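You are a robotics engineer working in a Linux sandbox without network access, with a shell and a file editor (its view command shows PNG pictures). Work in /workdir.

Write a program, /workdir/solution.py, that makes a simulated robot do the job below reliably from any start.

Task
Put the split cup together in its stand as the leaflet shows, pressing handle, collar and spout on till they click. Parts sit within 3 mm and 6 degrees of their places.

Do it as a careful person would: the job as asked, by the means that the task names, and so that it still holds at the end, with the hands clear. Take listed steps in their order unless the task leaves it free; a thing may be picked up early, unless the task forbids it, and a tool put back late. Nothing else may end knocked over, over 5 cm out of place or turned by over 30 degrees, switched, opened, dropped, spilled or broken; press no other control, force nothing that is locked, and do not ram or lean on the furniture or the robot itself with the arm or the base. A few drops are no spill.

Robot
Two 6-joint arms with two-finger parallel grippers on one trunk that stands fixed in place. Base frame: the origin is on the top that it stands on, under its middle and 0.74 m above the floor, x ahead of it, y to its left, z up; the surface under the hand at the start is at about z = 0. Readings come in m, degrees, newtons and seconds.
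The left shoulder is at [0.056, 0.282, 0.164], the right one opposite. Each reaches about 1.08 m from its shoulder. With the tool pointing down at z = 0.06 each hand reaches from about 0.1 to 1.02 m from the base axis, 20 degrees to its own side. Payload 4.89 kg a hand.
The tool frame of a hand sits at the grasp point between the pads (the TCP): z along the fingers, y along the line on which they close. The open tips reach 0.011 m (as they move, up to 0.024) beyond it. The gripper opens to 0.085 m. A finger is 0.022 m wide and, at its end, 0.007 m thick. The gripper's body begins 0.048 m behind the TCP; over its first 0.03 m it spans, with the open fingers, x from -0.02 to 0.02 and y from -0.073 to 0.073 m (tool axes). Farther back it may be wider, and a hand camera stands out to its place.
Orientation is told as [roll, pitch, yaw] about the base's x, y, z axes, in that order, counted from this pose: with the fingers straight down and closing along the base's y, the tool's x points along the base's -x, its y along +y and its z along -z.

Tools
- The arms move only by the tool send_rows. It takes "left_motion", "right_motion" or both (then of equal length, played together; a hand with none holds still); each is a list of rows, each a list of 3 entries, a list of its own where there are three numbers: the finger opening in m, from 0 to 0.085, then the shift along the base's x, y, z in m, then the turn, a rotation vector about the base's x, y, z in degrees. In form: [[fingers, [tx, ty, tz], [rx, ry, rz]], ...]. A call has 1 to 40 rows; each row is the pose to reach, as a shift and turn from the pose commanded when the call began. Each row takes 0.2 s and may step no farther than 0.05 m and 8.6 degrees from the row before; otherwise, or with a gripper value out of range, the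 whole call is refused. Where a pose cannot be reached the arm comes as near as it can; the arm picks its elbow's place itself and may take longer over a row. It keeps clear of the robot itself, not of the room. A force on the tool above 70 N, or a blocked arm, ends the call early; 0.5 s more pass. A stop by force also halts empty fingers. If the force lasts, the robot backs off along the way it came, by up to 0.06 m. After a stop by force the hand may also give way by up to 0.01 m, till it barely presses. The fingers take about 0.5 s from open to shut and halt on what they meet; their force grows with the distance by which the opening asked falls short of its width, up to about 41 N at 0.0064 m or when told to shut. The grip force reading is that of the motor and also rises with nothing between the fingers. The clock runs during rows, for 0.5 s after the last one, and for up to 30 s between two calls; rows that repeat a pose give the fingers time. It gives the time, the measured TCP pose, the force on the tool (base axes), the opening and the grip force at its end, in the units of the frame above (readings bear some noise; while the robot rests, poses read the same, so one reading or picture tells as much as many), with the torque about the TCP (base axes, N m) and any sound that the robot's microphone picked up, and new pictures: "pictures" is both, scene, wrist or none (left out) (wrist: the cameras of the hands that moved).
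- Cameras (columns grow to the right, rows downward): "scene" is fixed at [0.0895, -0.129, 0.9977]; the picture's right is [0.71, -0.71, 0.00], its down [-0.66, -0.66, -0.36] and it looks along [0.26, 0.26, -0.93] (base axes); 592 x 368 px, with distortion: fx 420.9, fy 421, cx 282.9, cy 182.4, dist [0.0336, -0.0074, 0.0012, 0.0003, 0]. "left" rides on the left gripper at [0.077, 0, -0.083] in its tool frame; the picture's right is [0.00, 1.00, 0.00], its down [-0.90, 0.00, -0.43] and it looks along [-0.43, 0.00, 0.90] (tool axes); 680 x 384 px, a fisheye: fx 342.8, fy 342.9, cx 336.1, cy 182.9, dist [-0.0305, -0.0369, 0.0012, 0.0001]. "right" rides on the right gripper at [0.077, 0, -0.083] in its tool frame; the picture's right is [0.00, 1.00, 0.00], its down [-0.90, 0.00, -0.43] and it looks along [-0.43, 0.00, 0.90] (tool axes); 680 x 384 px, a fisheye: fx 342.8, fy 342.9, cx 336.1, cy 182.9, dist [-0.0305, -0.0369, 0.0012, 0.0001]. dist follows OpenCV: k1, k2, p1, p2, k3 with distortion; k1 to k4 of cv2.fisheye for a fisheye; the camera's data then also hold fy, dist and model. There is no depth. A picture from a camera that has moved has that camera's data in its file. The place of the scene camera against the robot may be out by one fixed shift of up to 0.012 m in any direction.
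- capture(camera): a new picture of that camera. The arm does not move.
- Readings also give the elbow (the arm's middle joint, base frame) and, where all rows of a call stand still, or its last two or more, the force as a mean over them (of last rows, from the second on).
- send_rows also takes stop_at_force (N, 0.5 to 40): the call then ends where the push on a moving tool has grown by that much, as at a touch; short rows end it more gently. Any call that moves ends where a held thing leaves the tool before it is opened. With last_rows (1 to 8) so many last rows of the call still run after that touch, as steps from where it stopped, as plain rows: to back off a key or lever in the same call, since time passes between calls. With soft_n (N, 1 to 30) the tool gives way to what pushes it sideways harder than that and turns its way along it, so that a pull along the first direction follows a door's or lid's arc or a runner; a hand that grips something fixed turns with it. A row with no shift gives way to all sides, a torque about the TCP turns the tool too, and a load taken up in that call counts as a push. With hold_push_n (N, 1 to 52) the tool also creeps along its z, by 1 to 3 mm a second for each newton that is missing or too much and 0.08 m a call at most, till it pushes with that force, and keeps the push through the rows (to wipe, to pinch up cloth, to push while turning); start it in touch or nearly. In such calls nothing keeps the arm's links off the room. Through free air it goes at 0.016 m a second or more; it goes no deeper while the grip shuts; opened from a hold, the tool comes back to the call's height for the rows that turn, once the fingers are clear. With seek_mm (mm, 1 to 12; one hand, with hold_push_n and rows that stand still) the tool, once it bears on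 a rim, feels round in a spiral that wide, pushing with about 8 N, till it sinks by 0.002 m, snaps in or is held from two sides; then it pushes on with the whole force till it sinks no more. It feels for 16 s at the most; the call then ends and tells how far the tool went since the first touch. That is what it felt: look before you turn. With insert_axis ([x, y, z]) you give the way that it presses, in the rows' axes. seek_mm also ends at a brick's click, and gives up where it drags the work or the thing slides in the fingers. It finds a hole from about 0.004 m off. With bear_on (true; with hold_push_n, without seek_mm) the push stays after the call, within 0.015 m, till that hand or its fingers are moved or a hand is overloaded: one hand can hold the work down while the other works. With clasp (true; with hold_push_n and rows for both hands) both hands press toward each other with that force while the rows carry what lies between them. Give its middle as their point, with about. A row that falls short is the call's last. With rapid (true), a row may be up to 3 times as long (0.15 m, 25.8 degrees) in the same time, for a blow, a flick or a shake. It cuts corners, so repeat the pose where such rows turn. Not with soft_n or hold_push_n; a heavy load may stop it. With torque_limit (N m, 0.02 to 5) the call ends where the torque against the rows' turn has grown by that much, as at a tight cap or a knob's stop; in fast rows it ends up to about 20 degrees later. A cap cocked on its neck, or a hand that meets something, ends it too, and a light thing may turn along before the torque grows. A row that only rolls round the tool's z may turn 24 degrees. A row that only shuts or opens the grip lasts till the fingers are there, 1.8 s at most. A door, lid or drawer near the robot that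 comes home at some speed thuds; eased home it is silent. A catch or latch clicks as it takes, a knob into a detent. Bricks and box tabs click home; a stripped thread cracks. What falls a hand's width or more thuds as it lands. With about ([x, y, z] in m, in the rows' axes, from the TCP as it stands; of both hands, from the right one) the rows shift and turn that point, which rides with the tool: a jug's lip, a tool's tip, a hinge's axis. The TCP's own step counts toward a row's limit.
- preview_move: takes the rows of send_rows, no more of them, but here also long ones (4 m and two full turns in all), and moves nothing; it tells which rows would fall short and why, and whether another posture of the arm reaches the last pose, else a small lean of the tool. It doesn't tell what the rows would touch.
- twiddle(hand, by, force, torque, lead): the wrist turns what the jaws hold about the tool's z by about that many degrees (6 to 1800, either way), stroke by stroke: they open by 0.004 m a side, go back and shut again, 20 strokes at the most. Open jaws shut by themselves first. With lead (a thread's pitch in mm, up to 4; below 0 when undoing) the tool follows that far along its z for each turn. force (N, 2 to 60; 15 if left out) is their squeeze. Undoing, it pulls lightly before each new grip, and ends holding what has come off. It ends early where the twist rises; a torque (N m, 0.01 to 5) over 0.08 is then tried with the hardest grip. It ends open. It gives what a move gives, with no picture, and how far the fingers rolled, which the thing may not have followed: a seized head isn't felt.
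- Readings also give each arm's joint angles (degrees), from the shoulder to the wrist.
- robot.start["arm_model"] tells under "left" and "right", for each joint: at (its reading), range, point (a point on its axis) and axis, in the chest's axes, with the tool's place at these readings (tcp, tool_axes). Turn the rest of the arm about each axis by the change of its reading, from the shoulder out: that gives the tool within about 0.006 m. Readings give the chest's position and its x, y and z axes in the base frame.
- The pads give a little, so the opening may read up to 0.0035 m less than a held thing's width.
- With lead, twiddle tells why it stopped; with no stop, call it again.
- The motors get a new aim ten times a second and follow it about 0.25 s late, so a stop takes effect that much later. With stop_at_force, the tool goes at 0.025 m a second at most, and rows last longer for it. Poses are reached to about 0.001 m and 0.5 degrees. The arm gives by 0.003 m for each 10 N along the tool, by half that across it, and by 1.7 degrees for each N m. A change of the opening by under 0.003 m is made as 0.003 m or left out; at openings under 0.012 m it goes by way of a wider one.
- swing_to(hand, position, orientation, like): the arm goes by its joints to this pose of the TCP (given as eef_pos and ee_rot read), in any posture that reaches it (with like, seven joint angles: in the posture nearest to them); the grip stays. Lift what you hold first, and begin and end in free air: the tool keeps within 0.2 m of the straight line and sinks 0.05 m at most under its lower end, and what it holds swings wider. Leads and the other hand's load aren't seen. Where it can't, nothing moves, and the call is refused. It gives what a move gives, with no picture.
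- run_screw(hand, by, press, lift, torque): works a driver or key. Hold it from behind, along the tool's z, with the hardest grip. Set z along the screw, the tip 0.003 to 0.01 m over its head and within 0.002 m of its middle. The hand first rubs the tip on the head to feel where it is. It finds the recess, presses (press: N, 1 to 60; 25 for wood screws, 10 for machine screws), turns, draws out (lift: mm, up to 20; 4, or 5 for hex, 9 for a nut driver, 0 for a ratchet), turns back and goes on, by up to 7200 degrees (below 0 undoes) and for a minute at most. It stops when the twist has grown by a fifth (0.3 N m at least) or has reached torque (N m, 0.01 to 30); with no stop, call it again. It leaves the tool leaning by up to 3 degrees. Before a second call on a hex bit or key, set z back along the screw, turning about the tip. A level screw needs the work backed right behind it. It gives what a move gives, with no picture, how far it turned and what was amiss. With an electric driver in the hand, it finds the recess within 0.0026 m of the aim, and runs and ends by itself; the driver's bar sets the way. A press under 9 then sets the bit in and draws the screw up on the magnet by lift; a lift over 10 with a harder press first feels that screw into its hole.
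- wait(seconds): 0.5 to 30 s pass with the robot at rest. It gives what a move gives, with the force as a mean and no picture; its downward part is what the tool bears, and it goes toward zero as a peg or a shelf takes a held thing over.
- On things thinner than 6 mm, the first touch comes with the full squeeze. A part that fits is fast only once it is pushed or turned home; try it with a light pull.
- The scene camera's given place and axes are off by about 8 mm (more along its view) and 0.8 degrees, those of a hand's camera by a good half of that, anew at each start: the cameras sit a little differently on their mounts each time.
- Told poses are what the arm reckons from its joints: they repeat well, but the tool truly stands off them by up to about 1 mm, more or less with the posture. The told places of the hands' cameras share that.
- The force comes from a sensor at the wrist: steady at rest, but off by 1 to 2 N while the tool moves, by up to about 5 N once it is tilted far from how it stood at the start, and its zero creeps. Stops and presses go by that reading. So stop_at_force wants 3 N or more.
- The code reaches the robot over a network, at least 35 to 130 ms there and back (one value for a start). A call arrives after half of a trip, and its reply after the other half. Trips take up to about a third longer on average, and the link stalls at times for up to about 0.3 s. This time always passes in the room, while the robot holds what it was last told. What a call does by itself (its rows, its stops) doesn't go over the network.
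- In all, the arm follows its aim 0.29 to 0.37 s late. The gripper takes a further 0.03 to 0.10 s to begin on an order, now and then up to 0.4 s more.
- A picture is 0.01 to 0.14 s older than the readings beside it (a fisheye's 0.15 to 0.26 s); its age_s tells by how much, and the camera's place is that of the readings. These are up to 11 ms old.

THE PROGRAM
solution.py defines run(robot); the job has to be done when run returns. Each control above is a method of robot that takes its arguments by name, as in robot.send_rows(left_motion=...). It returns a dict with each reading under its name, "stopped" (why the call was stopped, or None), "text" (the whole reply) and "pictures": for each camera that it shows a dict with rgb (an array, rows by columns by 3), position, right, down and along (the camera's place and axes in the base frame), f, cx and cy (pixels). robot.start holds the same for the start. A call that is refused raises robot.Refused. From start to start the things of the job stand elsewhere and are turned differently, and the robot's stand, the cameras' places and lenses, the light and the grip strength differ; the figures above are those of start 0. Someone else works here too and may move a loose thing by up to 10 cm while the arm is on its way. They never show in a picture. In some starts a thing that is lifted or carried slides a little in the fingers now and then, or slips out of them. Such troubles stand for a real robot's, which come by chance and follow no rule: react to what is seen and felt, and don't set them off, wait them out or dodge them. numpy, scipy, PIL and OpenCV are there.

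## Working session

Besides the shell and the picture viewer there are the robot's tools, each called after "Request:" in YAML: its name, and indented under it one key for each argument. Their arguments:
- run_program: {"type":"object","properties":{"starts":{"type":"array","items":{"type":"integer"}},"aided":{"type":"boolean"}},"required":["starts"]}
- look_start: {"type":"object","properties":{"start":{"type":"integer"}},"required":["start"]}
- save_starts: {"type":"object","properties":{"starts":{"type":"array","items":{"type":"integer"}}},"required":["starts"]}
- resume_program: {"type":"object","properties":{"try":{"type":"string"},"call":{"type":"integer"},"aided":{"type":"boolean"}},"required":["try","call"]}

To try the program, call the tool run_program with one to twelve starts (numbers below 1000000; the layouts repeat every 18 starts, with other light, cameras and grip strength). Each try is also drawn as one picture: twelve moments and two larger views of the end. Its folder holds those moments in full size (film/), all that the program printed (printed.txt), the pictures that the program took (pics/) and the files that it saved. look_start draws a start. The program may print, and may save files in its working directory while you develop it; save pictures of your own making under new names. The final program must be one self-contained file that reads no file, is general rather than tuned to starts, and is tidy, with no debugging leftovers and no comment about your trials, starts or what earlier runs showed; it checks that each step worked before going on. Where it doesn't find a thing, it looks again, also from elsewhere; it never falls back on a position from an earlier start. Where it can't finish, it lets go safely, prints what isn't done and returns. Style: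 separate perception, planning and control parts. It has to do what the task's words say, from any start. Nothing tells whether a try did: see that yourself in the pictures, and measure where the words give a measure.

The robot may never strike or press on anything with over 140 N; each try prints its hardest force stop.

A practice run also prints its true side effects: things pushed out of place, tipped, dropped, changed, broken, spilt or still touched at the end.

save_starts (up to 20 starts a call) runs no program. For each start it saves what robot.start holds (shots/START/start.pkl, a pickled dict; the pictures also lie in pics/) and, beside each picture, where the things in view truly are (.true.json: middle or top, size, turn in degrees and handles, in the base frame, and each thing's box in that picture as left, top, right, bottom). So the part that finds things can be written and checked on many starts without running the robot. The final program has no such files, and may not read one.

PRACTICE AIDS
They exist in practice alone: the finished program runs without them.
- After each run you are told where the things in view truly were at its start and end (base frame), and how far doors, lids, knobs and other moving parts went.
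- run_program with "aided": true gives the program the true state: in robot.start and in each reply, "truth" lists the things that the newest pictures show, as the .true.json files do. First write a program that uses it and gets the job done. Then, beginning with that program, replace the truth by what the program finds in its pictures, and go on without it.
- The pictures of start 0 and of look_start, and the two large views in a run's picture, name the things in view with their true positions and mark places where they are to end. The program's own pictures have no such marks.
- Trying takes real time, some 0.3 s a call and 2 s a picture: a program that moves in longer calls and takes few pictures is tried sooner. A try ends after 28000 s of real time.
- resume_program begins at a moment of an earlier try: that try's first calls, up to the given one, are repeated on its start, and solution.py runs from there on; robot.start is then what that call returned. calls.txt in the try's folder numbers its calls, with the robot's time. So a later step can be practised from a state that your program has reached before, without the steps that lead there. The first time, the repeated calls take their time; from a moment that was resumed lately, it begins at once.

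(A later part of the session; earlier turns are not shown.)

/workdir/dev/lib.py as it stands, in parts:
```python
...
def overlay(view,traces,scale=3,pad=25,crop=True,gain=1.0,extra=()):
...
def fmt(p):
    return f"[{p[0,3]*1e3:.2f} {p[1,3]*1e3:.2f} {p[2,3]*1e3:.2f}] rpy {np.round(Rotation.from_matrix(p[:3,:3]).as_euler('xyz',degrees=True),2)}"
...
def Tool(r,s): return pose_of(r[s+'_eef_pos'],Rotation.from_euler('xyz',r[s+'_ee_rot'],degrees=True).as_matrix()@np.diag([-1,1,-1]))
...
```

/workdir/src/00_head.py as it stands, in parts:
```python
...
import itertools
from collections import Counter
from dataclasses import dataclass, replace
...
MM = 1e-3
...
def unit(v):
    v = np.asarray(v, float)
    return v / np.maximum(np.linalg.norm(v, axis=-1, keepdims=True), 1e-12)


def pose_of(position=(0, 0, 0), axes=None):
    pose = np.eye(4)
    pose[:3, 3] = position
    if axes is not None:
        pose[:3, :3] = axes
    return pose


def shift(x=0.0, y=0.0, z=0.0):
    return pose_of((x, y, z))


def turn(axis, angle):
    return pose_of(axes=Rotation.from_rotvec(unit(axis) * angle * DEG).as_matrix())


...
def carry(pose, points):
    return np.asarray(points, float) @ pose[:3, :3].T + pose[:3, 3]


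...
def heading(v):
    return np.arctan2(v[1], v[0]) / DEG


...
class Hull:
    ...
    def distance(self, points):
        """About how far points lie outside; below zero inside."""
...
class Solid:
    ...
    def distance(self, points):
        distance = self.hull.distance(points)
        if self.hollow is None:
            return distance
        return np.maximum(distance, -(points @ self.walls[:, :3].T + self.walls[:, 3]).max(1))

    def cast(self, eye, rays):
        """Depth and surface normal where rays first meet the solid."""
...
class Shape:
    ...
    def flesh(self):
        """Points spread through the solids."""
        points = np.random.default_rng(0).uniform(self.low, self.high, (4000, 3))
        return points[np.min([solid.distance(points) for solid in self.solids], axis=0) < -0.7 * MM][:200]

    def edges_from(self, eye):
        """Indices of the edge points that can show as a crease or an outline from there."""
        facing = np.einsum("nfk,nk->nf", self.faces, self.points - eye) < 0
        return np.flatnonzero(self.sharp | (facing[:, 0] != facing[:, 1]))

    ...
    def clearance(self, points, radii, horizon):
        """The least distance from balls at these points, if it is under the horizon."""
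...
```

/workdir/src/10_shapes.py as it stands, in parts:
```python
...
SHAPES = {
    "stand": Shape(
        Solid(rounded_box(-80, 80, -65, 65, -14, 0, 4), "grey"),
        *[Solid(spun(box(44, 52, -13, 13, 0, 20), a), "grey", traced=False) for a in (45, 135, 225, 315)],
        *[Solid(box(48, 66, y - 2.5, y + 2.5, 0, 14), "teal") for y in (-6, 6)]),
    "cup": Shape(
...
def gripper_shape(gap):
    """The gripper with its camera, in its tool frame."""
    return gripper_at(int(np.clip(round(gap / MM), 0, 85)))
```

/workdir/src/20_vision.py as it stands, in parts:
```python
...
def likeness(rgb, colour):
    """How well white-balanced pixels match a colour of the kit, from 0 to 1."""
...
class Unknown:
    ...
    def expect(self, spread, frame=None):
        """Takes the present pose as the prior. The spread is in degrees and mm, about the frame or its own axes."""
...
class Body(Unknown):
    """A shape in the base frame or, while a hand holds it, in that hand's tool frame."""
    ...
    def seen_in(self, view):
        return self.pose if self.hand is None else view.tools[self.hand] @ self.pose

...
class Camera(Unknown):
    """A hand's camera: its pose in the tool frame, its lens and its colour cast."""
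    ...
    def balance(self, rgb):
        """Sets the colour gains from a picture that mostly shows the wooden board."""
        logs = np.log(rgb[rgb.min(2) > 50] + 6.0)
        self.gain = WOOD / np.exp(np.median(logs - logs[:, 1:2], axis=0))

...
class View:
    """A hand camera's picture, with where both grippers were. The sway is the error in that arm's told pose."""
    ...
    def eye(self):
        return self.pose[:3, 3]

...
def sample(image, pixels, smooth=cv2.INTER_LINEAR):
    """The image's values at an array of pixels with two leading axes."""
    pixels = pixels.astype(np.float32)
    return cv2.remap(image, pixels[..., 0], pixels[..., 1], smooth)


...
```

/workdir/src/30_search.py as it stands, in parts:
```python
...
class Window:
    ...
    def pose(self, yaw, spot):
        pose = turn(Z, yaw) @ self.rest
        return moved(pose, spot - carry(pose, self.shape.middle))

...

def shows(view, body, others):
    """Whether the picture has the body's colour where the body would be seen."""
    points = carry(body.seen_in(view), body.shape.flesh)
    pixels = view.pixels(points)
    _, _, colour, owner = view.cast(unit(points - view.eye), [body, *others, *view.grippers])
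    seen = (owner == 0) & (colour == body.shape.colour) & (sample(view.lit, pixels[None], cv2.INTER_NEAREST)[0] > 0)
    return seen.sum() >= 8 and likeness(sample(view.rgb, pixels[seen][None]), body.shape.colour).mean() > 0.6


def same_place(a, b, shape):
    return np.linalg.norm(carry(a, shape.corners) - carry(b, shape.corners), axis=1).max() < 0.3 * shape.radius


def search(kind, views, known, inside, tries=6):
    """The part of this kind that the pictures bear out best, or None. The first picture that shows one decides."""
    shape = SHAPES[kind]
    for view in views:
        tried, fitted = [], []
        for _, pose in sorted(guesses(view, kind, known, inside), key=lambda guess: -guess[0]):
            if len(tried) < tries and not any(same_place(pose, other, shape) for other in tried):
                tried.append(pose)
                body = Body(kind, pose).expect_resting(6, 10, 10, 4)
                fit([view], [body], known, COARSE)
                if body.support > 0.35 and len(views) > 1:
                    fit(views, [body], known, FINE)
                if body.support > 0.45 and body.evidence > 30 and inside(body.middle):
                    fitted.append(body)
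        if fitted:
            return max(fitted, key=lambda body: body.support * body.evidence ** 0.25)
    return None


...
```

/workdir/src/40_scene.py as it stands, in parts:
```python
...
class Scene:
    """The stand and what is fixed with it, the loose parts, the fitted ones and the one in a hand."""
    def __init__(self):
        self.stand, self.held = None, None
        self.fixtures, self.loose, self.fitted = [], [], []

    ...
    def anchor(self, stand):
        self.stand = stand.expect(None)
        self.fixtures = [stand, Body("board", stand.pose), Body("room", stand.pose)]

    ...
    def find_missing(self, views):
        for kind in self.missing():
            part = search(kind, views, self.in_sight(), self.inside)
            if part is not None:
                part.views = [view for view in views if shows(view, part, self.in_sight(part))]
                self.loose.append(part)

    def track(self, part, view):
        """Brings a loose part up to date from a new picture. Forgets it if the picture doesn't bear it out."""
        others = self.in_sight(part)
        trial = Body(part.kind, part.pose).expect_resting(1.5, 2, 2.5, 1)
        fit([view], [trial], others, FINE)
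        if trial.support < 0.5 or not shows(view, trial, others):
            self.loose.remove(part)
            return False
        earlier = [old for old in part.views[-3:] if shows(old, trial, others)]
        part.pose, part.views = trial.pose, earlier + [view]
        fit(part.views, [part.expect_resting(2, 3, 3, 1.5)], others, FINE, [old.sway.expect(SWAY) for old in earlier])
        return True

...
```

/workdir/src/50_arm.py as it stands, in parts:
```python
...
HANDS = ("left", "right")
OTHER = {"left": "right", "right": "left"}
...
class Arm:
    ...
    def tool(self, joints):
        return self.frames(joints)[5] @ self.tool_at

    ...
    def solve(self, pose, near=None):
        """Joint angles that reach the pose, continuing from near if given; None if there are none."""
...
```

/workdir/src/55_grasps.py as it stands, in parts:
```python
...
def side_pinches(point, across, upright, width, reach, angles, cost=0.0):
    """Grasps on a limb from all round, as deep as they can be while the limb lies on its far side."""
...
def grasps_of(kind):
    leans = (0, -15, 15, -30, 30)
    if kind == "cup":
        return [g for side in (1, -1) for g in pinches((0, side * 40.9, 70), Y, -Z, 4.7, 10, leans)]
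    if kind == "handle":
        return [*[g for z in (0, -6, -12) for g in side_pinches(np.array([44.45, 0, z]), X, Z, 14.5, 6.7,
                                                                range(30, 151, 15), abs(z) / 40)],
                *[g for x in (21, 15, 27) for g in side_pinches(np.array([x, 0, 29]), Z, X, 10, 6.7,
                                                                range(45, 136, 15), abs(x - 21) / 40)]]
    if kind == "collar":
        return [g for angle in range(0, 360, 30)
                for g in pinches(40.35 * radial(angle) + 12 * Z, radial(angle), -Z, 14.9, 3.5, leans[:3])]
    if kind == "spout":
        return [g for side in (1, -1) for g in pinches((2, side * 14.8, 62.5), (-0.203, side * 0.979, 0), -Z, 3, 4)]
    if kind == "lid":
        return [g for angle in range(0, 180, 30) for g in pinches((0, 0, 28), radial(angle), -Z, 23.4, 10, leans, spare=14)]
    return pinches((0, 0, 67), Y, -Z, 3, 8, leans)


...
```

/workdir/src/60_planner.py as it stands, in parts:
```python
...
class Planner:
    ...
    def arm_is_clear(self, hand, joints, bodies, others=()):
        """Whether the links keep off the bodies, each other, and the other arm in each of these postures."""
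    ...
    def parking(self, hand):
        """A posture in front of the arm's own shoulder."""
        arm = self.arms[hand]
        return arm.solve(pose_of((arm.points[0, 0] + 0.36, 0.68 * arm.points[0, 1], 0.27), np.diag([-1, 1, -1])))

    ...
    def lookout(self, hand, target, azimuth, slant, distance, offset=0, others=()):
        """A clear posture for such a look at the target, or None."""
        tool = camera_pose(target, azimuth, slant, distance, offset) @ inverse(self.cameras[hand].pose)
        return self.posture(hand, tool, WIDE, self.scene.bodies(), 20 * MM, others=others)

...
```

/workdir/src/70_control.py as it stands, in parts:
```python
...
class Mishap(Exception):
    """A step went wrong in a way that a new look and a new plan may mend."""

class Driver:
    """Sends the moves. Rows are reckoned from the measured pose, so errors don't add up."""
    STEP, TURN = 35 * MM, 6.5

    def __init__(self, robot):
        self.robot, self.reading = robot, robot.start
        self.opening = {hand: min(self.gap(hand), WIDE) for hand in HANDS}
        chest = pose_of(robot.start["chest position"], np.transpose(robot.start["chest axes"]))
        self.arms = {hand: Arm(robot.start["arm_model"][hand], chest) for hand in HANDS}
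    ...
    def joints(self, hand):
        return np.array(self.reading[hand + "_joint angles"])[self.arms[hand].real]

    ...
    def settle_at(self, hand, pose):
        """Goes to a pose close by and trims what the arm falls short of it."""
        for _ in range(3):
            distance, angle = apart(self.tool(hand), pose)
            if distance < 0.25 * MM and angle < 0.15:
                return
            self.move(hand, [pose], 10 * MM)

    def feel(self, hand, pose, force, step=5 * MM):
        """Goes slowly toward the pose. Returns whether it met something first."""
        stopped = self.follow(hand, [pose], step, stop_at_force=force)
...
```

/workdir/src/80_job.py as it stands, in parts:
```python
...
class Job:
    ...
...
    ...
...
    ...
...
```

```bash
        self.travel(hand, joints)

    def open_wide(self, hand):
        if self.driver.opening[hand] < WIDE:
            self.driver.fingers(hand, WIDE)

    def look_from(self, hand, target, azimuth, slant, distance, **options):
        """A list with the picture from there, or an empty one if the hand can't get there."""
        joints = self.planner.lookout(hand, target, azimuth, slant, distance)
        if joints is None:
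            return []
        self.travel(hand, joints)
        self.open_wide(hand)
        return self.look(hand, **options)

    def survey(self):
        """Finds the stand, calibrates both cameras on it, and finds the parts."""
        views, stand = [], None
        for side, hand in ((1, "left"), (-1, "right")):
            views += self.look_from(hand, np.array([0.31, side * 0.22, 0]), 0, 0, 0.42, balance=True)
        stand = search("stand", views, [], self.scene.inside)
        if stand is None:
            raise Mishap("the stand is not to be seen")
        self.scene.anchor(stand)
        for side, hand in ((1, "left"), (-1, "right")):
            for azimuth, slant, distance in ((-90, 20, 0.3), (-160, -5, 0.3), (-45, 42, 0.27)):
                views += self.look_from(hand, stand.middle + side * 0.04 * Y, side * azimuth, slant, distance)
            self.travel(hand, self.planner.parking(hand))
        self.scene.anchor(stand if calibrate(views, stand, self.scene.inside) else stand)
        self.scene.find_missing(views)

    # ---- one part ----

    def seats(self, step):
        frame = self.scene.stand if step.kind == "cup" else self.cup
        return [frame.pose @ seat for seat in step.seats]

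    def nearest_seat(self, step, pose):
        """The seat that the part reaches with the least turn; a round part keeps its yaw."""
        seat = min(self.seats(step), key=lambda seat: apart(seat, pose)[1])
        return seat @ turn(Z, heading((inverse(seat) @ pose)[:3, 0])) if len(step.seats) > 2 else seat

    def pick(self, part, hand, grasp):
        driver, scene = self.driver, self.scene
        driver.opening[hand] = grasp.opening
        self.travel_to(hand, backed_off(part.pose @ grasp.pose))
        if not scene.track(part, *self.look(hand)):
            raise Mishap(f"the {part.kind} is no longer where it was")
        tool = part.pose @ grasp.pose
        driver.settle_at(hand, backed_off(tool))
        driver.move(hand, [backed_off(tool, 25 * MM)])
        if driver.feel(hand, tool, 8):
            raise Mishap(f"the fingers met something on the way to the {part.kind}")
        driver.fingers(hand, 0)
        scene.take(part, hand, grasp)
        if driver.feel(hand, raised(tool, LIFT), 35):
            raise Mishap(f"the {part.kind} is stuck")

    def set_down(self, target):
        driver, scene, hand = self.driver, self.scene, self.scene.held.hand
        self.travel_to(hand, raised(target, 25 * MM) @ inverse(scene.held.pose))
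        if not scene.gauge_held(self.look(hand)):
            raise Mishap(f"the {scene.held.kind} is not in the hand")
        driver.settle_at(hand, raised(target, 8 * MM) @ inverse(scene.held.pose))
        driver.feel(hand, raised(target, -3 * MM) @ inverse(scene.held.pose), 4, 1.5 * MM)

    def let_go(self, grasp):
        """Opens the fingers and draws back. Returns the part as it was left."""
        driver, held = self.driver, self.scene.held
        part = Body(held.kind, driver.tool(held.hand) @ held.pose)
        driver.fingers(held.hand, grasp.opening)
        self.scene.held = None
        driver.move(held.hand, [backed_off(driver.tool(held.hand))], 10 * MM)
        return part

    def insert(self, step, target):
        driver, scene, held = self.driver, self.scene, self.scene.held
        hand, mate = held.hand, scene.stand if step.kind == "cup" else self.cup
        hover = step.entry + 6 * MM

        def tool_at(height):
            return target @ shift(z=height) @ inverse(held.pose)

        target = target @ shift(z=-step.let_go)
        self.travel_to(hand, tool_at(hover + 4 * MM))
        watching = self.planner.watching(OTHER[hand], [tool_at(hover), tool_at(step.let_go), backed_off(tool_at(hover))],
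                                         driver.gap(hand), held.shape, target @ shift(z=hover))
        if watching is not None:
            self.travel(OTHER[hand], watching)
            self.open_wide(OTHER[hand])
        for _ in range(4):
            if not scene.gauge_held(self.look(*HANDS), mate):
                raise Mishap(f"the {held.kind} is not in the hand")
            target = self.nearest_seat(step, driver.tool(hand) @ held.pose)
            error = pose_twist(inverse(target) @ driver.tool(hand) @ held.pose)
            driver.settle_at(hand, tool_at(hover))
            if np.linalg.norm(error[3:5]) < 0.5 * MM and np.linalg.norm(error[:3]) < 0.6 * DEG:
                break
        met = driver.feel(hand, tool_at(max(step.entry - 6 * MM, step.let_go)), 6, 1.5 * MM)
        met = met or driver.feel(hand, tool_at(step.let_go - 1.5 * MM), 6, 3 * MM)
        height = (inverse(target) @ driver.tool(hand) @ held.pose)[2, 3]
        if height > max(step.let_go + 3 * MM, 0.8 * step.entry * step.clicks):
            raise Mishap(f"the {held.kind} met something {height / MM:.0f} mm over its seat")
        return target

    def press(self, part, hand):
        driver, bodies = self.driver, self.scene.bodies(part)
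        seat = part.pose
        presses = sorted(PRESSES[part.kind], key=lambda press: apart(driver.tool(hand), seat @ press.pose)[1])
        press = next((p for p in presses if self.planner.can_grasp(hand, p, seat, bodies)), None)
        if press is None:
            raise Mishap(f"the {part.kind} can't be reached for pressing")
        tool = seat @ press.pose
        driver.opening[hand] = press.opening
        self.travel_to(hand, backed_off(tool, 30 * MM))
        driver.settle_at(hand, backed_off(tool, 20 * MM))
        driver.feel(hand, backed_off(tool, -2 * MM), 5, 2 * MM)
        clicked = driver.clicked()
        for force in (20, 35, 50):
            clicked = clicked or driver.push(hand, force, -Z)
        driver.follow(hand, [backed_off(driver.tool(hand))], 10 * MM)
        return clicked

    def fit_part(self, step):
        scene = self.scene
        while True:
            part = next((p for p in scene.loose if p.kind == step.kind), None)
            if part is None:
                raise Mishap(f"no {step.kind} is to be seen")
            targets = [seat @ shift(z=step.let_go) for seat in self.seats(step)]
            transfer = self.planner.transfer(part, targets, step.entry - step.let_go + 15 * MM, set())
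            if transfer is None:
                raise Mishap(f"no way to bring the {step.kind} to its place")
            self.pick(part, transfer.hand, transfer.grasp)
            if transfer.final:
                break
            self.set_down(transfer.target)
            scene.loose.append(self.let_go(transfer.grasp))
        seat = self.insert(step, transfer.target)
        part = self.let_go(transfer.grasp)
        part.pose = seat
        scene.fitted.append(part)
        if step.kind == "cup":
            self.cup = part
        if step.clicks:
            print("click" if self.press(part, transfer.hand) else "no click")
        seen = scene.gauge_placed(part, self.look(*HANDS))
        print(step.kind, seen, pose_twist(inverse(seat) @ part.pose) / np.repeat([DEG, MM], 3))

    def work(self):
        self.survey()
        for step in LEAFLET:
            self.fit_part(step)
        for hand in HANDS:
            self.travel(hand, self.planner.parking(hand))


def run(robot):
    try:
        Job(robot).work()
    except Mishap as mishap:
        print("Not done:", mishap)
E
cat > dev/tail.py <<'E'


# ---------------- development logging (not part of the final program) ----------------
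import pickle as _pk, time as _tm, traceback as _tb
np.set_printoptions(precision=2, suppress=True, linewidth=170)
_LOG = []
_REC = []
def _say(*a):
    _LOG.append(' '.join(str(x) for x in a))
def _fmt(p):
    return f"[{p[0,3]*1e3:.1f} {p[1,3]*1e3:.1f} {p[2,3]*1e3:.1f}] rpy {np.round(Rotation.from_matrix(p[:3,:3]).as_euler('xyz',degrees=True),1)}"
_TRUE = {'cup': 'split cup', 'handle': 'cup handle', 'collar': 'cup collar', 'spout': 'cup spout', 'lid': 'dust lid', 'stand': 'cup stand'}
class _Spy:
    def __init__(s, r):
        s.r = r; s.n = 0; s.truth = []
    def __getattr__(s, k):
        v = getattr(s.r, k)
        if k in ('start', 'Refused'): return v
        def call(**kw):
            out = v(**kw); s.n += 1
            if out.get('truth'): s.truth = out['truth']
            if k == 'send_rows':
                h = 'left' if 'left_motion' in kw else 'right'; rows = kw[h + '_motion']
                known = ('time_s', 'left', 'right', 'chest', 'stopped')
                extra = [l for l in out['text'].split('\n') if l and not l.startswith(('time_s', 'left_', 'right_', 'chest', 'left joints', 'right joints'))]
                _say(f"  #{s.n} t={out['time_s']} {h[0]} n={len(rows)} g={rows[-1][0]*1e3:.0f} d={np.round(np.array(rows[-1][1])*1e3,1)} r={np.linalg.norm(rows[-1][2]):.0f}",
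                     {a: b for a, b in kw.items() if 'motion' not in a} or '', '->', np.round(np.array(out[h + '_eef_pos']) * 1e3, 1), 'F', out[h + '_ft_force'],
                     f"gap {out[h+'_finger_gap']*1e3:.1f}/{out[h+'_grasp_force']}", ' | '.join(extra))
            elif k == 'wait':
                extra = [l for l in out['text'].split('\n') if l and not l.startswith(('time_s', 'left_', 'right_', 'chest', 'left joints', 'right joints'))]
                if extra: _say(f'  #{s.n} wait', extra)
            return out
        return call
def _terr(kind, pose):
    c = [t for t in _SPY.truth if t['name'] == _TRUE.get(kind, kind)]
    if not c or kind == 'stand': return ''
    m = carry(pose, SHAPES[kind].middle); t = min(c, key=lambda t: np.linalg.norm(t['centre'] - m))
    return 'vs truth %s tilt %s' % (np.round((m - t['centre']) / MM, 1), t['tilt'])
def _wrap(cls, name, after=None, before=None):
    f = getattr(cls, name)
    def g(self, *a, **k):
        if before: before(self, *a, **k)
        t0 = _tm.process_time(); r = f(self, *a, **k)
        if after: after(self, r, _tm.process_time() - t0, *a, **k)
        return r
    setattr(cls, name, g)
def _state(b): return (b.kind, b.pose.copy(), b.hand)
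_vinit = View.__init__
def _vi(self, camera, rgb, tools, gaps):
    _vinit(self, camera, rgb, tools, gaps); self.n = len([r for r in _REC if r[0] == 'view'])
    _REC.append(('view', dict(n=self.n, call=_SPY.n, hand=camera.hand, jpg=cv2.imencode('.png', np.asarray(rgb, np.uint8))[1], tools=tools, gaps=gaps, truth=_SPY.truth)))
View.__init__ = _vi
def _snap(name):
    def before(sc, *a, **k):
        def enc(x):
            if isinstance(x, View): return ('V', x.n)
            if isinstance(x, Body): return ('B', _state(x), [v.n for v in x.views])
            if isinstance(x, (list, tuple)): return [enc(y) for y in x]
            return x if isinstance(x, (str, float, int, np.ndarray, type(None))) else None
        _REC.append((name, dict(args=enc(a), stand=sc.stand and _state(sc.stand), loose=[_state(b) for b in sc.loose], fitted=[_state(b) for b in sc.fitted],
                                held=sc.held and _state(sc.held), mounts={h: c.pose.copy() for h, c in _JOB.cameras.items()}, gains={h: c.gain for h, c in _JOB.cameras.items()})))
    return before
def _b(b, pose=None): return f"{b.kind} {_fmt(b.pose)} sup {b.support:.2f} ev {b.evidence} doubt {b.doubt/np.repeat([DEG,MM],3)} {_terr(b.kind, b.pose if pose is None else pose)}"
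_wrap(Scene, 'find_missing', lambda s, r, t, v, *a: [_say(f'FIND v{[x.n for x in v]} {t:.1f}s missing', s.missing())] + [_say('   ', _b(b)) for b in s.loose], _snap('find_missing'))
_wrap(Scene, 'track', lambda s, r, t, p, v: _say(f'TRACK v{v.n}', r, _b(p)), _snap('track'))
_wrap(Scene, 'gauge_held', lambda s, r, t, v, *a: _say(f'HELD v{[x.n for x in v]}', r, _b(s.held, v[0].tools[s.held.hand] @ s.held.pose), 'at', _fmt(v[0].tools[s.held.hand] @ s.held.pose), 'mate', a and a[0] and _fmt(a[0].pose) + ' %.2f' % a[0].support, f'{t:.1f}s'), _snap('gauge_held'))
_wrap(Scene, 'gauge_placed', lambda s, r, t, p, v, *a: _say(f'PLACED v{[x.n for x in v]}', r, _b(p)), _snap('gauge_placed'))
_wrap(Scene, 'anchor', lambda s, r, t, st: _say('STAND', _b(st), {h: pose_twist(inverse(c.prior) @ c.pose) / np.repeat([DEG, MM], 3) for h, c in _JOB.cameras.items() if c.prior is not None}))
_wrap(Planner, 'transfer', lambda s, r, t, p, *a: _say(f'PLAN {p.kind} {t:.1f}s', r and (r.hand, 'grasp', _fmt(r.grasp.pose), 'to', _fmt(r.target), r.final)))
_wrap(Planner, 'watching', lambda s, r, t, *a: _say(f'WATCH {t:.1f}s', r))
_wrap(Planner, 'route', lambda s, r, t, *a: (r is None or t > 1.5) and _say(f'ROUTE {t:.1f}s', r is not None, a, 'from', s.driver.joints(a[0])))
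_jinit = Job.__init__
def _ji(self, robot):
    global _JOB
    _JOB = self; _jinit(self, robot)
Job.__init__ = _ji
_minit = Mishap.__init__
Mishap.__init__ = lambda self, *a: (_minit(self, *a), _say('MISHAP', *a))[0]
_run = run
def run(robot):
    global _SPY
    _SPY = _Spy(robot)
    _REC.append(('start', {k: v for k, v in robot.start.items()}))
    try:
        _run(_SPY)
    except Exception:
        _say(_tb.format_exc()); print(_tb.format_exc()[-700:])
    finally:
        open('log.txt', 'w').write('\n'.join(_LOG) + '\n'); _pk.dump(_REC, open('rec.pkl', 'wb'))
E
cat > dev/build.py <<'E'
import glob,sys
s=''.join(open(f).read() for f in sorted(glob.glob('/workdir/src/[0-9]*.py')))
if 'final' not in sys.argv: s+=open('/workdir/dev/tail.py').read()
for a in sys.argv[1:]:
    if a.endswith('.py'): s+=open(a).read()
compile(s,'solution.py','exec'); open('/workdir/solution.py','w').write(s); print(len(s.split('\n')),'lines')
E
cat > dev/t3.py <<'E'
exec(open('/workdir/dev/lib.py').read())
import time
for k in set(KIT): print(k,len(grasps_of(k)),len(usable_grasps(k)))
for n in range(18):
    st=pickle.load(open(f'shots/{n}/start.pkl','rb'))
    class R: start=st
    J=Job(R); T={}
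    for f in glob.glob(f'shots/{n}/**/*.true.json',recursive=True):
        j=json.load(open(f)); j=j if isinstance(j,list) else j.get('things',j)
        for t in j: T[t['name']+(str(t['centre']) if 'divider' in t['name'] else '')]=t
    if n==0: print(list(T)[:3],T['cup handle'])
    if 'cup stand' not in T or 'cup handle' not in T or 'split cup' not in T: print(n,'incomplete'); continue
    S=pose_of([*T['cup stand']['centre'][:2],0.023])@turn(Z,-90); J.scene.anchor(Body('stand',S))
    def place(kind,t,rest): 
        p=turn(Z,t['yaw'])@rest; return Body(kind,moved(p,t['centre']-carry(p,SHAPES[kind].middle)))
    for k,t in T.items():
        kind={v:k for k,v in TRUE.items()}.get(t['name'],t['name'])
        if kind in KIT: J.scene.loose.append(place(kind,t,RESTS[kind][n%2 if kind=='handle' else 0][0]))
    out=[]
    for step in LEAFLET:
        for it in range(3):
            part=next((p for p in J.scene.loose if p.kind==step.kind),None)
            if part is None: out.append('-'); break
            t0=time.time(); tr=J.planner.transfer(part,[s@shift(z=step.let_go) for s in J.seats(step)],step.entry-step.let_go+0.015,set())
            if tr is None: out.append(step.kind+' NONE %.0fs'%(time.time()-t0)); break
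            out.append('%s:%s%d/%d%s'%(step.kind[:3],tr.hand[0],lean_of(part.pose@tr.grasp.pose),lean_of(tr.target@tr.grasp.pose),' (%.0fs)'%(time.time()-t0) if time.time()-t0>1.5 else ''))
            part.pose=tr.target
            if tr.final:
                part.pose=tr.target@shift(z=-step.let_go); J.scene.loose.remove(part); J.scene.fitted.append(part)
                if step.kind=='cup': J.cup=part
                break
    print(n,' '.join(out))
E
python3 dev/build.py; python3 dev/t3.py
```

```text
1662 lines
lid 60 60
handle 192 104
medium divider 10 10
cup 20 20
collar 72 72
long divider 10 10
short divider 10 10
spout 4 0
['split cup', 'long divider[0.284, -0.14, 0.047]', 'medium divider[0.374, -0.14, 0.047]'] {'name': 'cup handle', 'centre': [0.229, 0.434, 0.018], 'size': [0.063, 0.018, 0.056], 'yaw': 81.0, 'tilt': 90, 'foot_top_z': [0.009, 0.027], 'box': [437, -157, 511, -121]}
0 cup:l0/0 lon:r0/0 med:r0/0 med:r0/0 sho:r0/0 sho:r0/0 han:r29/59 col:l0/0 spout NONE 0s lid:l0/0
1 cup:l0/0 lon:r0/0 med:r0/0 med:r0/0 sho:r0/0 sho:r0/0 han:r29/59 col:l0/0 spout NONE 0s lid:l0/0
2 cup:l0/0 lon:r0/0 med:r0/0 med:r0/0 sho:r0/0 sho:r0/0 han:r0/0 han:l29/59 col:l0/0 spout NONE 0s lid:l0/0
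3 cup:l0/0 lon:r0/0 med:r0/0 med:r0/0 sho:r0/0 sho:r0/0 han:l29/59 col:l0/0 spout NONE 0s lid:l0/0
4 incomplete
5 cup:l0/0 lon:r0/0 med:r0/0 med:r0/0 sho:r0/0 sho:r0/0 han:r0/0 han:l29/59 col:l0/0 spout NONE 0s lid:l0/0
6 cup:l0/0 lon:r0/0 med:r0/0 med:r0/0 sho:r0/0 sho:r0/0 han:r29/59 col:l0/0 spout NONE 0s lid:l0/0
7 cup:l0/0 lon:r0/0 med:r0/0 med:r0/0 sho:r0/0 sho:r0/0 han:l29/59 col:l0/0 spout NONE 0s lid:r0/0
8 cup:l0/0 lon:r0/0 med:r0/0 med:r0/0 sho:r0/0 sho:r0/0 han:l29/59 col:l0/0 spout NONE 0s lid:l0/0
9 cup:l0/0 lon:r0/0 med:r0/0 med:r0/0 sho:r0/0 sho:r0/0 han:r29/59 col:l0/0 spout NONE 0s lid:r0/0
10 cup:l0/0 lon:r0/0 med:r0/0 med:r0/0 sho:r0/0 sho:r0/0 han:l29/59 col:l0/0 spout NONE 0s lid:l0/0
11 incomplete
12 cup:l0/0 lon:r0/0 med:r0/0 med:r0/0 sho:r0/0 sho:r0/0 han:r29/59 col:l0/0 spout NONE 0s lid:r0/0
13 incomplete
14 cup:l0/0 lon:r0/0 med:r0/0 med:r0/0 sho:r0/0 sho:r0/0 han:r29/59 col:l0/0 spout NONE 0s lid:l0/0
15 incomplete
16 incomplete
17 cup:l0/0 lon:r0/0 med:r0/0 med:r0/0 sho:r0/0 sho:r0/0 han:l29/59 col:l0/0 spout NONE 0s lid:l0/0
```

```bash
cd /workdir; wc -l src/*; cat > /tmp/a.py <<'E'
exec(open('/workdir/dev/lib.py').read())
cup=Body('cup',np.eye(4)); st=Body('stand',np.eye(4)); bd=Body('board',np.eye(4))
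def cl(shape,pose,g):
    G=gripper_shape(g.opening); return shape.clearance(carry(pose@g.pose,G.skin),np.zeros(len(G.skin)),0.02)/MM
for ang in (30,37,45,52,60):
    for z in (0,-3,-6,-9,-12,-15,-18):
        g=side_pinches(np.array([44.45,0,z]),X,Z,14.5,6.7,[ang])[0]; H=shift(0.056,0,0.036)
        print(ang,z,'%.1f %.1f %.1f'%(cl(SHAPES['handle'],np.eye(4),g),cl(cup.shape,H,g),cl(st.shape,H,g)),end=' | ')
    print()
print(len(gripper_shape(0.02).skin))
E
python3 /tmp/a.py
```

```text
  222 src/00_head.py
  125 src/10_shapes.py
  289 src/20_vision.py
  144 src/30_search.py
   78 src/40_scene.py
   92 src/50_arm.py
  104 src/55_grasps.py
  216 src/60_planner.py
  100 src/70_control.py
  202 src/80_job.py
 1572 total
30 0 -2.5 3.8 20.0 | 30 -3 -2.1 3.0 20.0 | 30 -6 -1.3 1.5 18.9 | 30 -9 -0.3 0.5 17.3 | 30 -12 -2.6 -0.5 15.6 | 30 -15 -3.6 -0.5 13.5 | 30 -18 -2.5 -0.5 11.7 | 
37 0 -1.1 3.6 20.0 | 37 -3 0.7 2.4 19.7 | 37 -6 2.0 1.5 18.0 | 37 -9 1.5 1.4 16.6 | 37 -12 0.9 1.4 14.6 | 37 -15 0.9 1.4 12.6 | 37 -18 1.2 1.4 11.0 | 
45 0 1.5 3.5 20.0 | 45 -3 3.5 3.5 18.8 | 45 -6 4.7 3.5 17.2 | 45 -9 4.7 3.5 15.6 | 45 -12 4.7 3.5 13.4 | 45 -15 4.7 3.5 11.5 | 45 -18 4.7 3.5 10.2 | 
52 0 3.4 4.2 20.0 | 52 -3 4.7 4.2 18.3 | 52 -6 4.7 4.2 16.7 | 52 -9 4.7 4.2 14.5 | 52 -12 4.7 4.2 12.4 | 52 -15 4.7 4.2 10.7 | 52 -18 4.7 4.2 9.5 | 
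60 0 4.7 5.1 19.6 | 60 -3 4.7 5.1 17.8 | 60 -6 4.7 5.1 15.8 | 60 -9 4.7 5.1 13.5 | 60 -12 4.7 5.1 11.4 | 60 -15 4.7 5.1 9.7 | 60 -18 4.7 5.1 8.7 | 
2118
```

```bash
cd /workdir; python3 - <<'E'
s=open('/workdir/src/55_grasps.py').read()
s=s.replace("for z in (0, -6, -12) for g","for z in (-3, -10) for g").replace("-Z, 3, 4)]","-Z, 3, 3.2)]")
open('/workdir/src/55_grasps.py','w').write(s)
E
python3 dev/build.py; python3 dev/t3.py | head -12 | cut -c1-150
```

```text
1662 lines
long divider 10 10
handle 156 76
lid 60 60
cup 20 20
short divider 10 10
spout 4 4
medium divider 10 10
collar 72 72
['split cup', 'long divider[0.284, -0.14, 0.047]', 'medium divider[0.374, -0.14, 0.047]'] {'name': 'cup handle', 'centre': [0.229, 0.434, 0.018], 'siz
0 cup:l0/0 lon:r0/0 med:r0/0 med:r0/0 sho:r0/0 sho:r0/0 han:r44/45 col:l0/0 spo:l0/0 lid:l0/0
1 cup:l0/0 lon:r0/0 med:r0/0 med:r0/0 sho:r0/0 sho:r0/0 han:r44/45 col:l0/0 spo:l0/0 lid:l0/0
2 cup:l0/0 lon:r0/0 med:r0/0 med:r0/0 sho:r0/0 sho:r0/0 han:r14/14 han:l44/45 col:l0/0 spo:l0/0 lid:l0/0
```

Request:
run_program:
  starts: [0]
  aided: true

```text
start 0: the program ran to its end; ended at 8 s after 6 calls; force stops 0; side effects: none; picture: runs/007_start0/film.png
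truly, at the start (base frame, m): split cup middle [0.215, 0.282, 0.049], turned -74.0 degrees; long divider middle [0.284, -0.14, 0.047], turned -90.0 degrees; medium divider middle [0.374, -0.14, 0.047], turned -90.0 degrees; medium divider middle [0.464, -0.14, 0.047], turned -90.0 degrees; short divider middle [0.329, -0.27, 0.047], turned -90.0 degrees; short divider middle [0.419, -0.27, 0.047], turned -90.0 degrees; dust lid middle [0.483, 0.06, 0.026], turned -90.0 degrees; cup handle middle [0.229, 0.434, 0.018], turned 81.0 degrees; cup collar middle [0.372, 0.228, 0.017], turned 16.0 degrees; cup spout middle [0.448, 0.37, 0.076], turned -90.0 degrees; split cup leaflet middle [0.65, 0.077, 0.133], turned -90.0 degrees; split cup board middle [0.373, 0.06, 0.033], turned -90.0 degrees; cup stand middle [0.343, 0.06, 0.026], turned -90.0 degrees
truly, at the end (base frame, m): split cup middle [0.215, 0.282, 0.049], turned -74.0 degrees; long divider middle [0.284, -0.14, 0.047], turned -90.0 degrees; medium divider middle [0.374, -0.14, 0.047], turned -90.0 degrees; medium divider middle [0.464, -0.14, 0.047], turned -90.0 degrees; short divider middle [0.329, -0.27, 0.047], turned -90.0 degrees; short divider middle [0.419, -0.27, 0.047], turned -90.0 degrees; dust lid middle [0.483, 0.06, 0.026], turned -90.0 degrees; cup handle middle [0.229, 0.434, 0.018], turned 81.0 degrees; cup collar middle [0.372, 0.228, 0.017], turned 16.0 degrees; cup spout middle [0.448, 0.37, 0.076], turned -90.0 degrees; cup stand middle [0.343, 0.06, 0.026], turned -90.0 degrees; split cup board middle [0.373, 0.06, 0.033], turned -90.0 degrees; split cup leaflet middle [0.65, 0.077, 0.133], turned -90.0 degrees
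Not done: no clear way for the left arm
```

```bash
cd /workdir; cat runs/007_start0/log.txt; cat >> dev/lib.py <<'E'
def load(d):
    """returns rec, cams, views by number"""
    rec=pickle.load(open(d+'/rec.pkl','rb')); st=rec[0][1]
    cams={s:Camera(st['pictures'][s],s,Tool(st,s)) for s in('left','right')}
    last=[r[1] for r in rec if 'mounts' in r[1]]; V={}
    for k,r in rec:
        if k=='view' and not np.any(cams[r['hand']].gain!=1): cams[r['hand']].balance(cv2.imdecode(r['jpg'],1))
    if last:
        for h in cams: cams[h].pose=last[-1]['mounts'][h]; cams[h].gain=last[-1]['gains'][h]
    for k,r in rec:
        if k=='view':
            v=View(cams[r['hand']],cv2.imdecode(r['jpg'],1),r['tools'],r['gaps']); v.name='v%d%s'%(r['n'],r['hand'][0]); v.n=r['n']; v.truth=r['truth']; V[r['n']]=v
    return rec,cams,V
def scene_at(r):
    sc=Scene(); sc.anchor(Body(*r['stand'])); sc.loose=[Body(*b) for b in r['loose']]; sc.fitted=[Body(*b) for b in r['fitted']]; sc.held=r['held'] and Body(*r['held']); return sc
def plain(v,scale=1.0): return overlay(v,[],scale,crop=False)
E
cat > /tmp/a.py <<'E'
exec(open('/workdir/dev/lib.py').read())
rec,cams,V=load('runs/007_start0')
class R: start=rec[0][1]
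J=Job(R); r=dict(R.start); 
for h in HANDS: r[h+'_joint angles']=np.insert(J.driver.arms[h].solve(V[1].tools[h]),2,0)
J.driver.reading=r; print(r['left_joint angles'],r['right_joint angles'])
J.scene.anchor(Body('stand',pose_of([.343,.06,.023])@turn(Z,-90)))
for side,hand in((1,'left'),(-1,'right')):
  for a,s,d in ((-90, 20, 0.3), (-160, -5, 0.3), (-45, 42, 0.27)):
    q=J.planner.lookout(hand,J.scene.stand.middle+side*0.04*Y,side*a,s,d); print(hand,q, q is not None and (J.driver.arms[hand].tool(q)[:3,3],J.planner.arm_is_clear(hand,q,[],[J.driver.joints(OTHER[hand])]),J.planner.arm_is_clear(hand,q,[],[J.planner.parking(OTHER[hand])])))
print(J.planner.parking('left'),J.planner.parking('right'))
E
python3 /tmp/a.py
```

```text
  #1 t=3.2 l n=12 g=85 d=[-244.3  -50.6   42.3] r=26  -> [342.7 220.4 312.3] F [-0.6, -1.0, -0.3] gap 85.2/0.1 
  #4 t=7.1 r n=10 g=85 d=[-175.5   -6.4  -11.1] r=26  -> [ 343.3 -219.9  312.4] F [0.8, 0.8, 0.8] gap 85.2/0.0 
STAND stand [341.5 58.1 27.0] rpy [ 0.4 -2.8 90. ] sup 0.58 ev 329 doubt [0.45 0.24 0.16 0.19 0.17 0.3 ]  {}
ROUTE 0.0s False ('left', array([  0.07, -17.47, 115.89,  98.42,  90.01,   0.07])) from [  9.5  -9.2 100.6  66.3  86.1   8.5]
ROUTE 0.0s False ('right', array([  0.07, -17.47, 115.89,  98.43,  90.  ,   0.07])) from [  9.4  -9.1 100.6  66.3  85.9   8.4]
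MISHAP no clear way for the left arm
[  9.4769  -9.1355   0.     100.6367  66.2786  86.1385   8.5704] [  9.3691  -9.1036   0.     100.6089  66.3144  85.925    8.3822]
left [ 28.7883 -10.4996 118.1073 105.008   94.881  -61.1047] (array([0.3428, 0.1352, 0.2179]), True, True)
left [  52.5395  -10.0611  126.8723  126.9232  118.9623 -110.096 ] (array([0.2967, 0.0834, 0.2148]), True, True)
left [ 21.3685 -30.63   143.9814 128.543   83.5454 -22.7593] (array([0.2832, 0.1595, 0.1685]), True, True)
right [ 41.4302   3.2532 105.0157 104.5708  94.1051 -48.376 ] (array([ 0.3431, -0.0145,  0.2181]), True, True)
right [ 61.2889   5.9717 110.1191 121.1372 120.1455 -99.9977] (array([0.2961, 0.0372, 0.2147]), True, True)
right [ 41.2319 -10.3858 132.6719 138.7276  88.8806  -3.5551] (array([ 0.2837, -0.0394,  0.1689]), True, True)
[  0.0679 -17.4672 115.8883  98.4242  90.0056   0.0723] [  0.0693 -17.4677 115.8925  98.4279  90.0004   0.0708]
```

```bash
cd /workdir; python3 - <<'E'
s=open('/workdir/src/00_head.py').read()
a=s.index('        """Points spread through the solids."""'); b=s.index('    def edges_from')
s=s[:a]+'''        """Points spread through the traced solids, more of them in the larger ones."""
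        random, points = np.random.default_rng(0), []
        for solid in (s for s in self.solids if s.traced):
            inner = random.uniform(solid.low, solid.high, (2000, 3))
            points.append(inner[solid.distance(inner) < -0.9 * MM][:int(solid.reach / (0.5 * MM))])
        return random.permutation(np.vstack(points))

'''+s[b:]
open('/workdir/src/00_head.py','w').write(s)
s=open('/workdir/src/30_search.py').read()
a=s.index('def shows('); b=s.index('def same_place')
s=s[:a]+'''def agreement(views, body, others):
    """For each colour of the body that is in sight, how well the pictures have it there."""
    matches = defaultdict(list)
    for view in views:
        points = carry(body.seen_in(view), body.shape.flesh)
        pixels = view.pixels(points)[None]
        _, _, colour, owner = view.cast(unit(points - view.eye), [body, *others, *view.grippers])
        seen = (owner == 0) & (sample(view.lit, pixels, cv2.INTER_NEAREST)[0] > 0)
        for name in set(colour[seen]):
            matches[name].extend(likeness(sample(view.rgb, pixels)[0, seen & (colour == name)], name))
    return {name: np.mean(values) for name, values in matches.items() if len(values) >= 8}


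def shows(view, body, others):
    return agreement([view], body, others).get(body.shape.colour, 0) > 0.6


'''+s[b:]
s=s.replace('''            return max(fitted, key=lambda body: body.support * body.evidence ** 0.25)''','''            return max(fitted, key=lambda body: body.support * body.evidence ** 0.25
                       * (1 + min(agreement(views, body, known).values(), default=0)))''')
open('/workdir/src/30_search.py','w').write(s)
s=open('/workdir/src/00_head.py').read()
s=s.replace("import Counter","import Counter, defaultdict")
open('/workdir/src/00_head.py','w').write(s)
s=open('/workdir/src/80_job.py').read()
s=s.replace('''        stand = search("stand", views, [], self.scene.inside)
''','''        found = [search("stand", [view], [], self.scene.inside) for view in views]
        stand = max(filter(None, found), key=lambda body: body.support, default=None)
''')
open('/workdir/src/80_job.py','w').write(s)
E
cat > /tmp/a.py <<'E'
exec(open('/workdir/dev/lib.py').read())
rec,cams,V=load('runs/007_start0')
for v in V.values():
    b=search('stand',[v],[],Scene().inside); print(fmt(b.pose),b.support,agreement([v],b,[]))
E
python3 /tmp/a.py; python3 dev/build.py
```

```text
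[337.08 55.98 18.94] rpy [ -0.7   -0.3  -90.08] 0.9638989169675091 {np.str_('teal'): np.float32(1.0), np.str_('grey'): np.float64(0.991118580432228)}
[341.88 68.62 25.48] rpy [ -0.11  -3.91 -90.26] 0.8141891891891891 {np.str_('teal'): np.float32(0.86699915), np.str_('grey'): np.float64(0.9789862215645575)}
1675 lines
```

Request:
run_program:
  starts: [0]
  aided: true

```text
start 0: the program ran to its end; ended at 69 s after 31 calls; force stops 0; side effects: none; picture: runs/008_start0/film.png
truly, at the start (base frame, m): split cup middle [0.215, 0.282, 0.049], turned -74.0 degrees; long divider middle [0.284, -0.14, 0.047], turned -90.0 degrees; medium divider middle [0.374, -0.14, 0.047], turned -90.0 degrees; medium divider middle [0.464, -0.14, 0.047], turned -90.0 degrees; short divider middle [0.329, -0.27, 0.047], turned -90.0 degrees; short divider middle [0.419, -0.27, 0.047], turned -90.0 degrees; dust lid middle [0.483, 0.06, 0.026], turned -90.0 degrees; cup handle middle [0.229, 0.434, 0.018], turned 81.0 degrees; cup collar middle [0.372, 0.228, 0.017], turned 16.0 degrees; cup spout middle [0.448, 0.37, 0.076], turned -90.0 degrees; split cup leaflet middle [0.65, 0.077, 0.133], turned -90.0 degrees; split cup board middle [0.373, 0.06, 0.033], turned -90.0 degrees; cup stand middle [0.343, 0.06, 0.026], turned -90.0 degrees
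truly, at the end (base frame, m): split cup middle [0.275, 0.25, 0.049], turned -75.0 degrees; long divider middle [0.284, -0.14, 0.047], turned -90.0 degrees; medium divider middle [0.374, -0.14, 0.047], turned -90.0 degrees; medium divider middle [0.464, -0.14, 0.047], turned -90.0 degrees; short divider middle [0.329, -0.27, 0.047], turned -90.0 degrees; short divider middle [0.419, -0.27, 0.047], turned -90.0 degrees; dust lid middle [0.483, 0.06, 0.026], turned -90.0 degrees; cup handle middle [0.229, 0.434, 0.018], turned 81.0 degrees; cup collar middle [0.372, 0.228, 0.017], turned 16.0 degrees; cup spout middle [0.448, 0.37, 0.076], turned -90.0 degrees; cup stand middle [0.343, 0.06, 0.026], turned -90.0 degrees; split cup board middle [0.373, 0.06, 0.033], turned -90.0 degrees; split cup leaflet middle [0.65, 0.077, 0.133], turned -90.0 degrees
Not done: the cup is no longer where it was
```

```bash
cd /workdir; cut -c1-260 runs/008_start0/log.txt | head -70
```

```text
  #1 t=3.2 l n=12 g=85 d=[-244.3  -50.6   42.3] r=26  -> [342.7 220.4 312.3] F [-0.6, -1.0, -0.3] gap 85.2/0.1 
  #4 t=7.0 r n=10 g=85 d=[-175.5   -6.4  -11.1] r=26  -> [ 343.2 -220.3  312.6] F [0.6, 0.9, 0.6] gap 85.2/0.0 
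STAND stand [337.1 56.0 18.9] rpy [ -0.7  -0.3 -90.1] sup 0.96 ev 266 doubt [0.59 0.45 0.17 0.27 0.16 0.83]  {}
  #7 t=13.7 l n=19 g=85 d=[ -6.  -89.2 -98.5] r=92  -> [336.6 131.  214.1] F [0.0, 0.9, 0.3] gap 85.2/0.1 
  #10 t=18.7 l n=16 g=85 d=[-45.8 -51.6  -3.4] r=74  -> [290.8  79.  210.8] F [0.3, 2.1, 0.6] gap 85.2/0.0 
  #13 t=25.0 l n=22 g=85 d=[-13.2  76.1 -45.8] r=118  -> [277.4 155.4 164.4] F [0.3, 0.5, 0.1] gap 85.2/0.1 
  #14 t=26.3 l n=3 g=85 d=[-0.1  0.1  0. ] r=3  -> [277.4 155.4 164.3] F [-0.1, 0.4, -0.1] gap 85.2/0.1 
  #17 t=30.5 l n=12 g=85 d=[142.5 130.2 105.7] r=48  -> [420.3 285.6 270.5] F [-0.1, 0.6, -0.1] gap 85.2/0.0 
  #18 t=35.0 r n=19 g=85 d=[ -6.1 201.8 -98.5] r=92  -> [337.  -18.1 214.3] F [-0.1, 0.0, -0.1] gap 85.2/0.0 
  #21 t=40.1 r n=16 g=85 d=[-46.7  51.3  -3.6] r=74  -> [290.   33.  209.7] F [-1.2, -0.5, -0.8] gap 85.2/0.1 
  #24 t=46.3 r n=22 g=85 d=[-11.5 -75.5 -44.4] r=118  -> [278.9 -42.4 165.8] F [-1.2, 0.0, -0.4] gap 85.2/0.0 
  #25 t=47.6 r n=3 g=85 d=[-1.1 -1.  -0.9] r=3  -> [277.6 -43.9 165. ] F [-0.9, 0.0, -0.4] gap 85.2/0.1 
  #28 t=52.1 r n=13 g=85 d=[ 142.3 -241.7  105. ] r=48  -> [ 419.9 -284.5  269.9] F [-0.4, 0.4, -0.3] gap 85.2/0.1 
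STAND stand [342.9 59.7 23.3] rpy [ -0.1   0.  -90. ] sup 0.92 ev 2148 doubt [0.08 0.08 0.11 0.25 0.26 0.4 ]  {'left': array([-0.71,  0.35, -0.11,  1.06,  0.02, -5.03]), 'right': array([-0.26,  0.04, -0.36, -4.51,  0.57,  2.13])}
FIND v[0, 1, 2, 3, 4, 5, 6, 7] 7.9s missing []
    cup [214.6 282.5 8.9] rpy [ -0.1   0.1 -73.7] sup 0.77 ev 1281 doubt [0.16 0.16 0.13 0.2  0.21 0.16] vs truth [-0.2  0.4 -0.1] tilt 0
    collar [372.0 228.4 8.2] rpy [-0.3 -0.1  0.5] sup 0.87 ev 1779 doubt [0.15 0.17 2.32 0.07 0.08 0.11] vs truth [-0.   0.5 -0.8] tilt 0
    handle [219.4 415.6 17.3] rpy [89.9  0.1 80.6] sup 0.96 ev 347 doubt [0.99 0.39 0.61 0.46 0.74 0.29] vs truth [-0.2  0.8 -0.7] tilt 90
    spout [449.2 362.9 40.4] rpy [  0.4   0.4 -90.2] sup 0.67 ev 396 doubt [0.47 0.68 0.55 0.63 0.45 0.23] vs truth [ 1.   1.8 -0.7] tilt 0
    lid [483.1 59.8 10.7] rpy [-0.1  1.2 -0.2] sup 0.75 ev 879 doubt [0.27 0.26 3.46 0.13 0.09 0.17] vs truth [ 0.4 -0.2  0.5] tilt 0
    long divider [283.0 -140.3 8.2] rpy [ 2.  -0.2 90.2] sup 0.71 ev 387 doubt [0.23 0.28 0.21 0.25 0.3  0.23] vs truth [ 0.3 -0.4 -1.4] tilt 2
    medium divider [373.1 -140.7 9.0] rpy [ 2.4 -0.2 90.1] sup 0.90 ev 953 doubt [0.13 0.2  0.12 0.17 0.14 0.15] vs truth [ 0.6 -0.8 -0.5] tilt 2
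    medium divider [463.5 -141.0 9.6] rpy [ 2.1 -0.  90.1] sup 0.82 ev 766 doubt [0.2  0.21 0.18 0.18 0.19 0.18] vs truth [ 0.8 -1.   0.1] tilt 2
    short divider [418.3 -271.1 9.4] rpy [ 2.1  0.1 89.8] sup 0.75 ev 543 doubt [0.29 0.42 0.23 0.35 0.27 0.38] vs truth [ 0.7 -1.1 -0.1] tilt 2
    short divider [328.0 -272.3 9.0] rpy [ 2.4  0.7 89.9] sup 0.72 ev 297 doubt [0.34 2.02 0.37 2.38 0.42 1.46] vs truth [ 0.6 -1.8 -0.6] tilt 2
PLAN cup 0.0s ('left', 'grasp', '[0.0 40.9 84.4] rpy [180.   0. 180.]', 'to', '[342.9 59.7 23.3] rpy [ -0.1   0.  -90. ]', True)
  #29 t=67.5 l n=16 g=14 d=[-165.9    8.2 -127.2] r=74  -> [253.8 293.7 143.5] F [-0.1, 0.6, -0.2] gap 13.6/0.0 
TRACK v8 False cup [214.6 282.5 8.9] rpy [ -0.1   0.1 -73.7] sup 0.77 ev 1281 doubt [0.16 0.16 0.13 0.2  0.21 0.16] vs truth [-60.2  32.4  -0.1] tilt 0
MISHAP the cup is no longer where it was
```

```bash
cd /workdir; python3 - <<'E'
s=open('/workdir/src/80_job.py').read()
s=s.replace('''    # ---- one part ----
''','''    def look_around(self, spot):
        """Pairs of pictures from different sides: first of the spot, then of the whole board and round it."""
        stand = self.scene.stand.pose
        places = [spot, *carry(stand, [(x, y, 0) for y in (0, -0.15, 0.1) for x in (-0.22, 0.22, 0, -0.38, 0.38)])]
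        for k, place in enumerate(places):
            hand = min(HANDS, key=lambda hand: np.linalg.norm(self.driver.arms[hand].points[0] - place))
            ahead = heading(place - self.driver.arms[hand].points[0])
            views = []
            for slant, distance, swings in ((0, 0.38, (0, 90, -90, 180)), (35, 0.3, (60, -60, 120, -120, 0, 180))):
                for swing in np.roll(swings, -k):
                    seen = self.look_from(hand, place * [1, 1, 0], ahead + swing, slant, distance)
                    views += seen
                    if seen:
                        break
            yield views

    def locate(self, kind):
        """A loose part of this kind; looks for it if none is known."""
        searches = self.look_around(self.scene.last_seen)
        while True:
            part = next((part for part in self.scene.loose if part.kind == kind), None)
            if part is not None:
                return part
            views = next(searches, None)
            if views is None:
                raise Stuck(f"no {kind} is to be seen")
            self.scene.find_missing(views)

    # ---- one part ----
''')
s=s.replace('''            part = next((p for p in scene.loose if p.kind == step.kind), None)
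            if part is None:
                raise Mishap(f"no {step.kind} is to be seen")
''','''            part = self.locate(step.kind)
''')
s=s.replace('''            self.fit_part(step)
''','''            for _ in range(3):
                try:
                    self.fit_part(step)
                    break
                except Mishap:
                    if self.scene.held:
                        raise
''')
s=s.replace("except Mishap as mishap:","except (Mishap, Stuck) as mishap:")
open('/workdir/src/80_job.py','w').write(s)
s=open('/workdir/src/70_control.py').read()
s=s.replace('''class Driver:''','''class Stuck(Exception):
    """The job can't be carried further."""


class Driver:''')
open('/workdir/src/70_control.py','w').write(s)
s=open('/workdir/src/40_scene.py').read()
s=s.replace("self.stand, self.held = None, None","self.stand = self.held = self.last_seen = None")
s=s.replace("            self.loose.remove(part)\n            return False","            self.loose.remove(part)\n            self.last_seen = part.middle\n            return False")
s=s.replace("        self.stand = stand.expect(None)\n","        self.stand, self.last_seen = stand.expect(None), stand.middle\n")
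open('/workdir/src/40_scene.py','w').write(s)
E
python3 dev/build.py
```

```text
1712 lines
```

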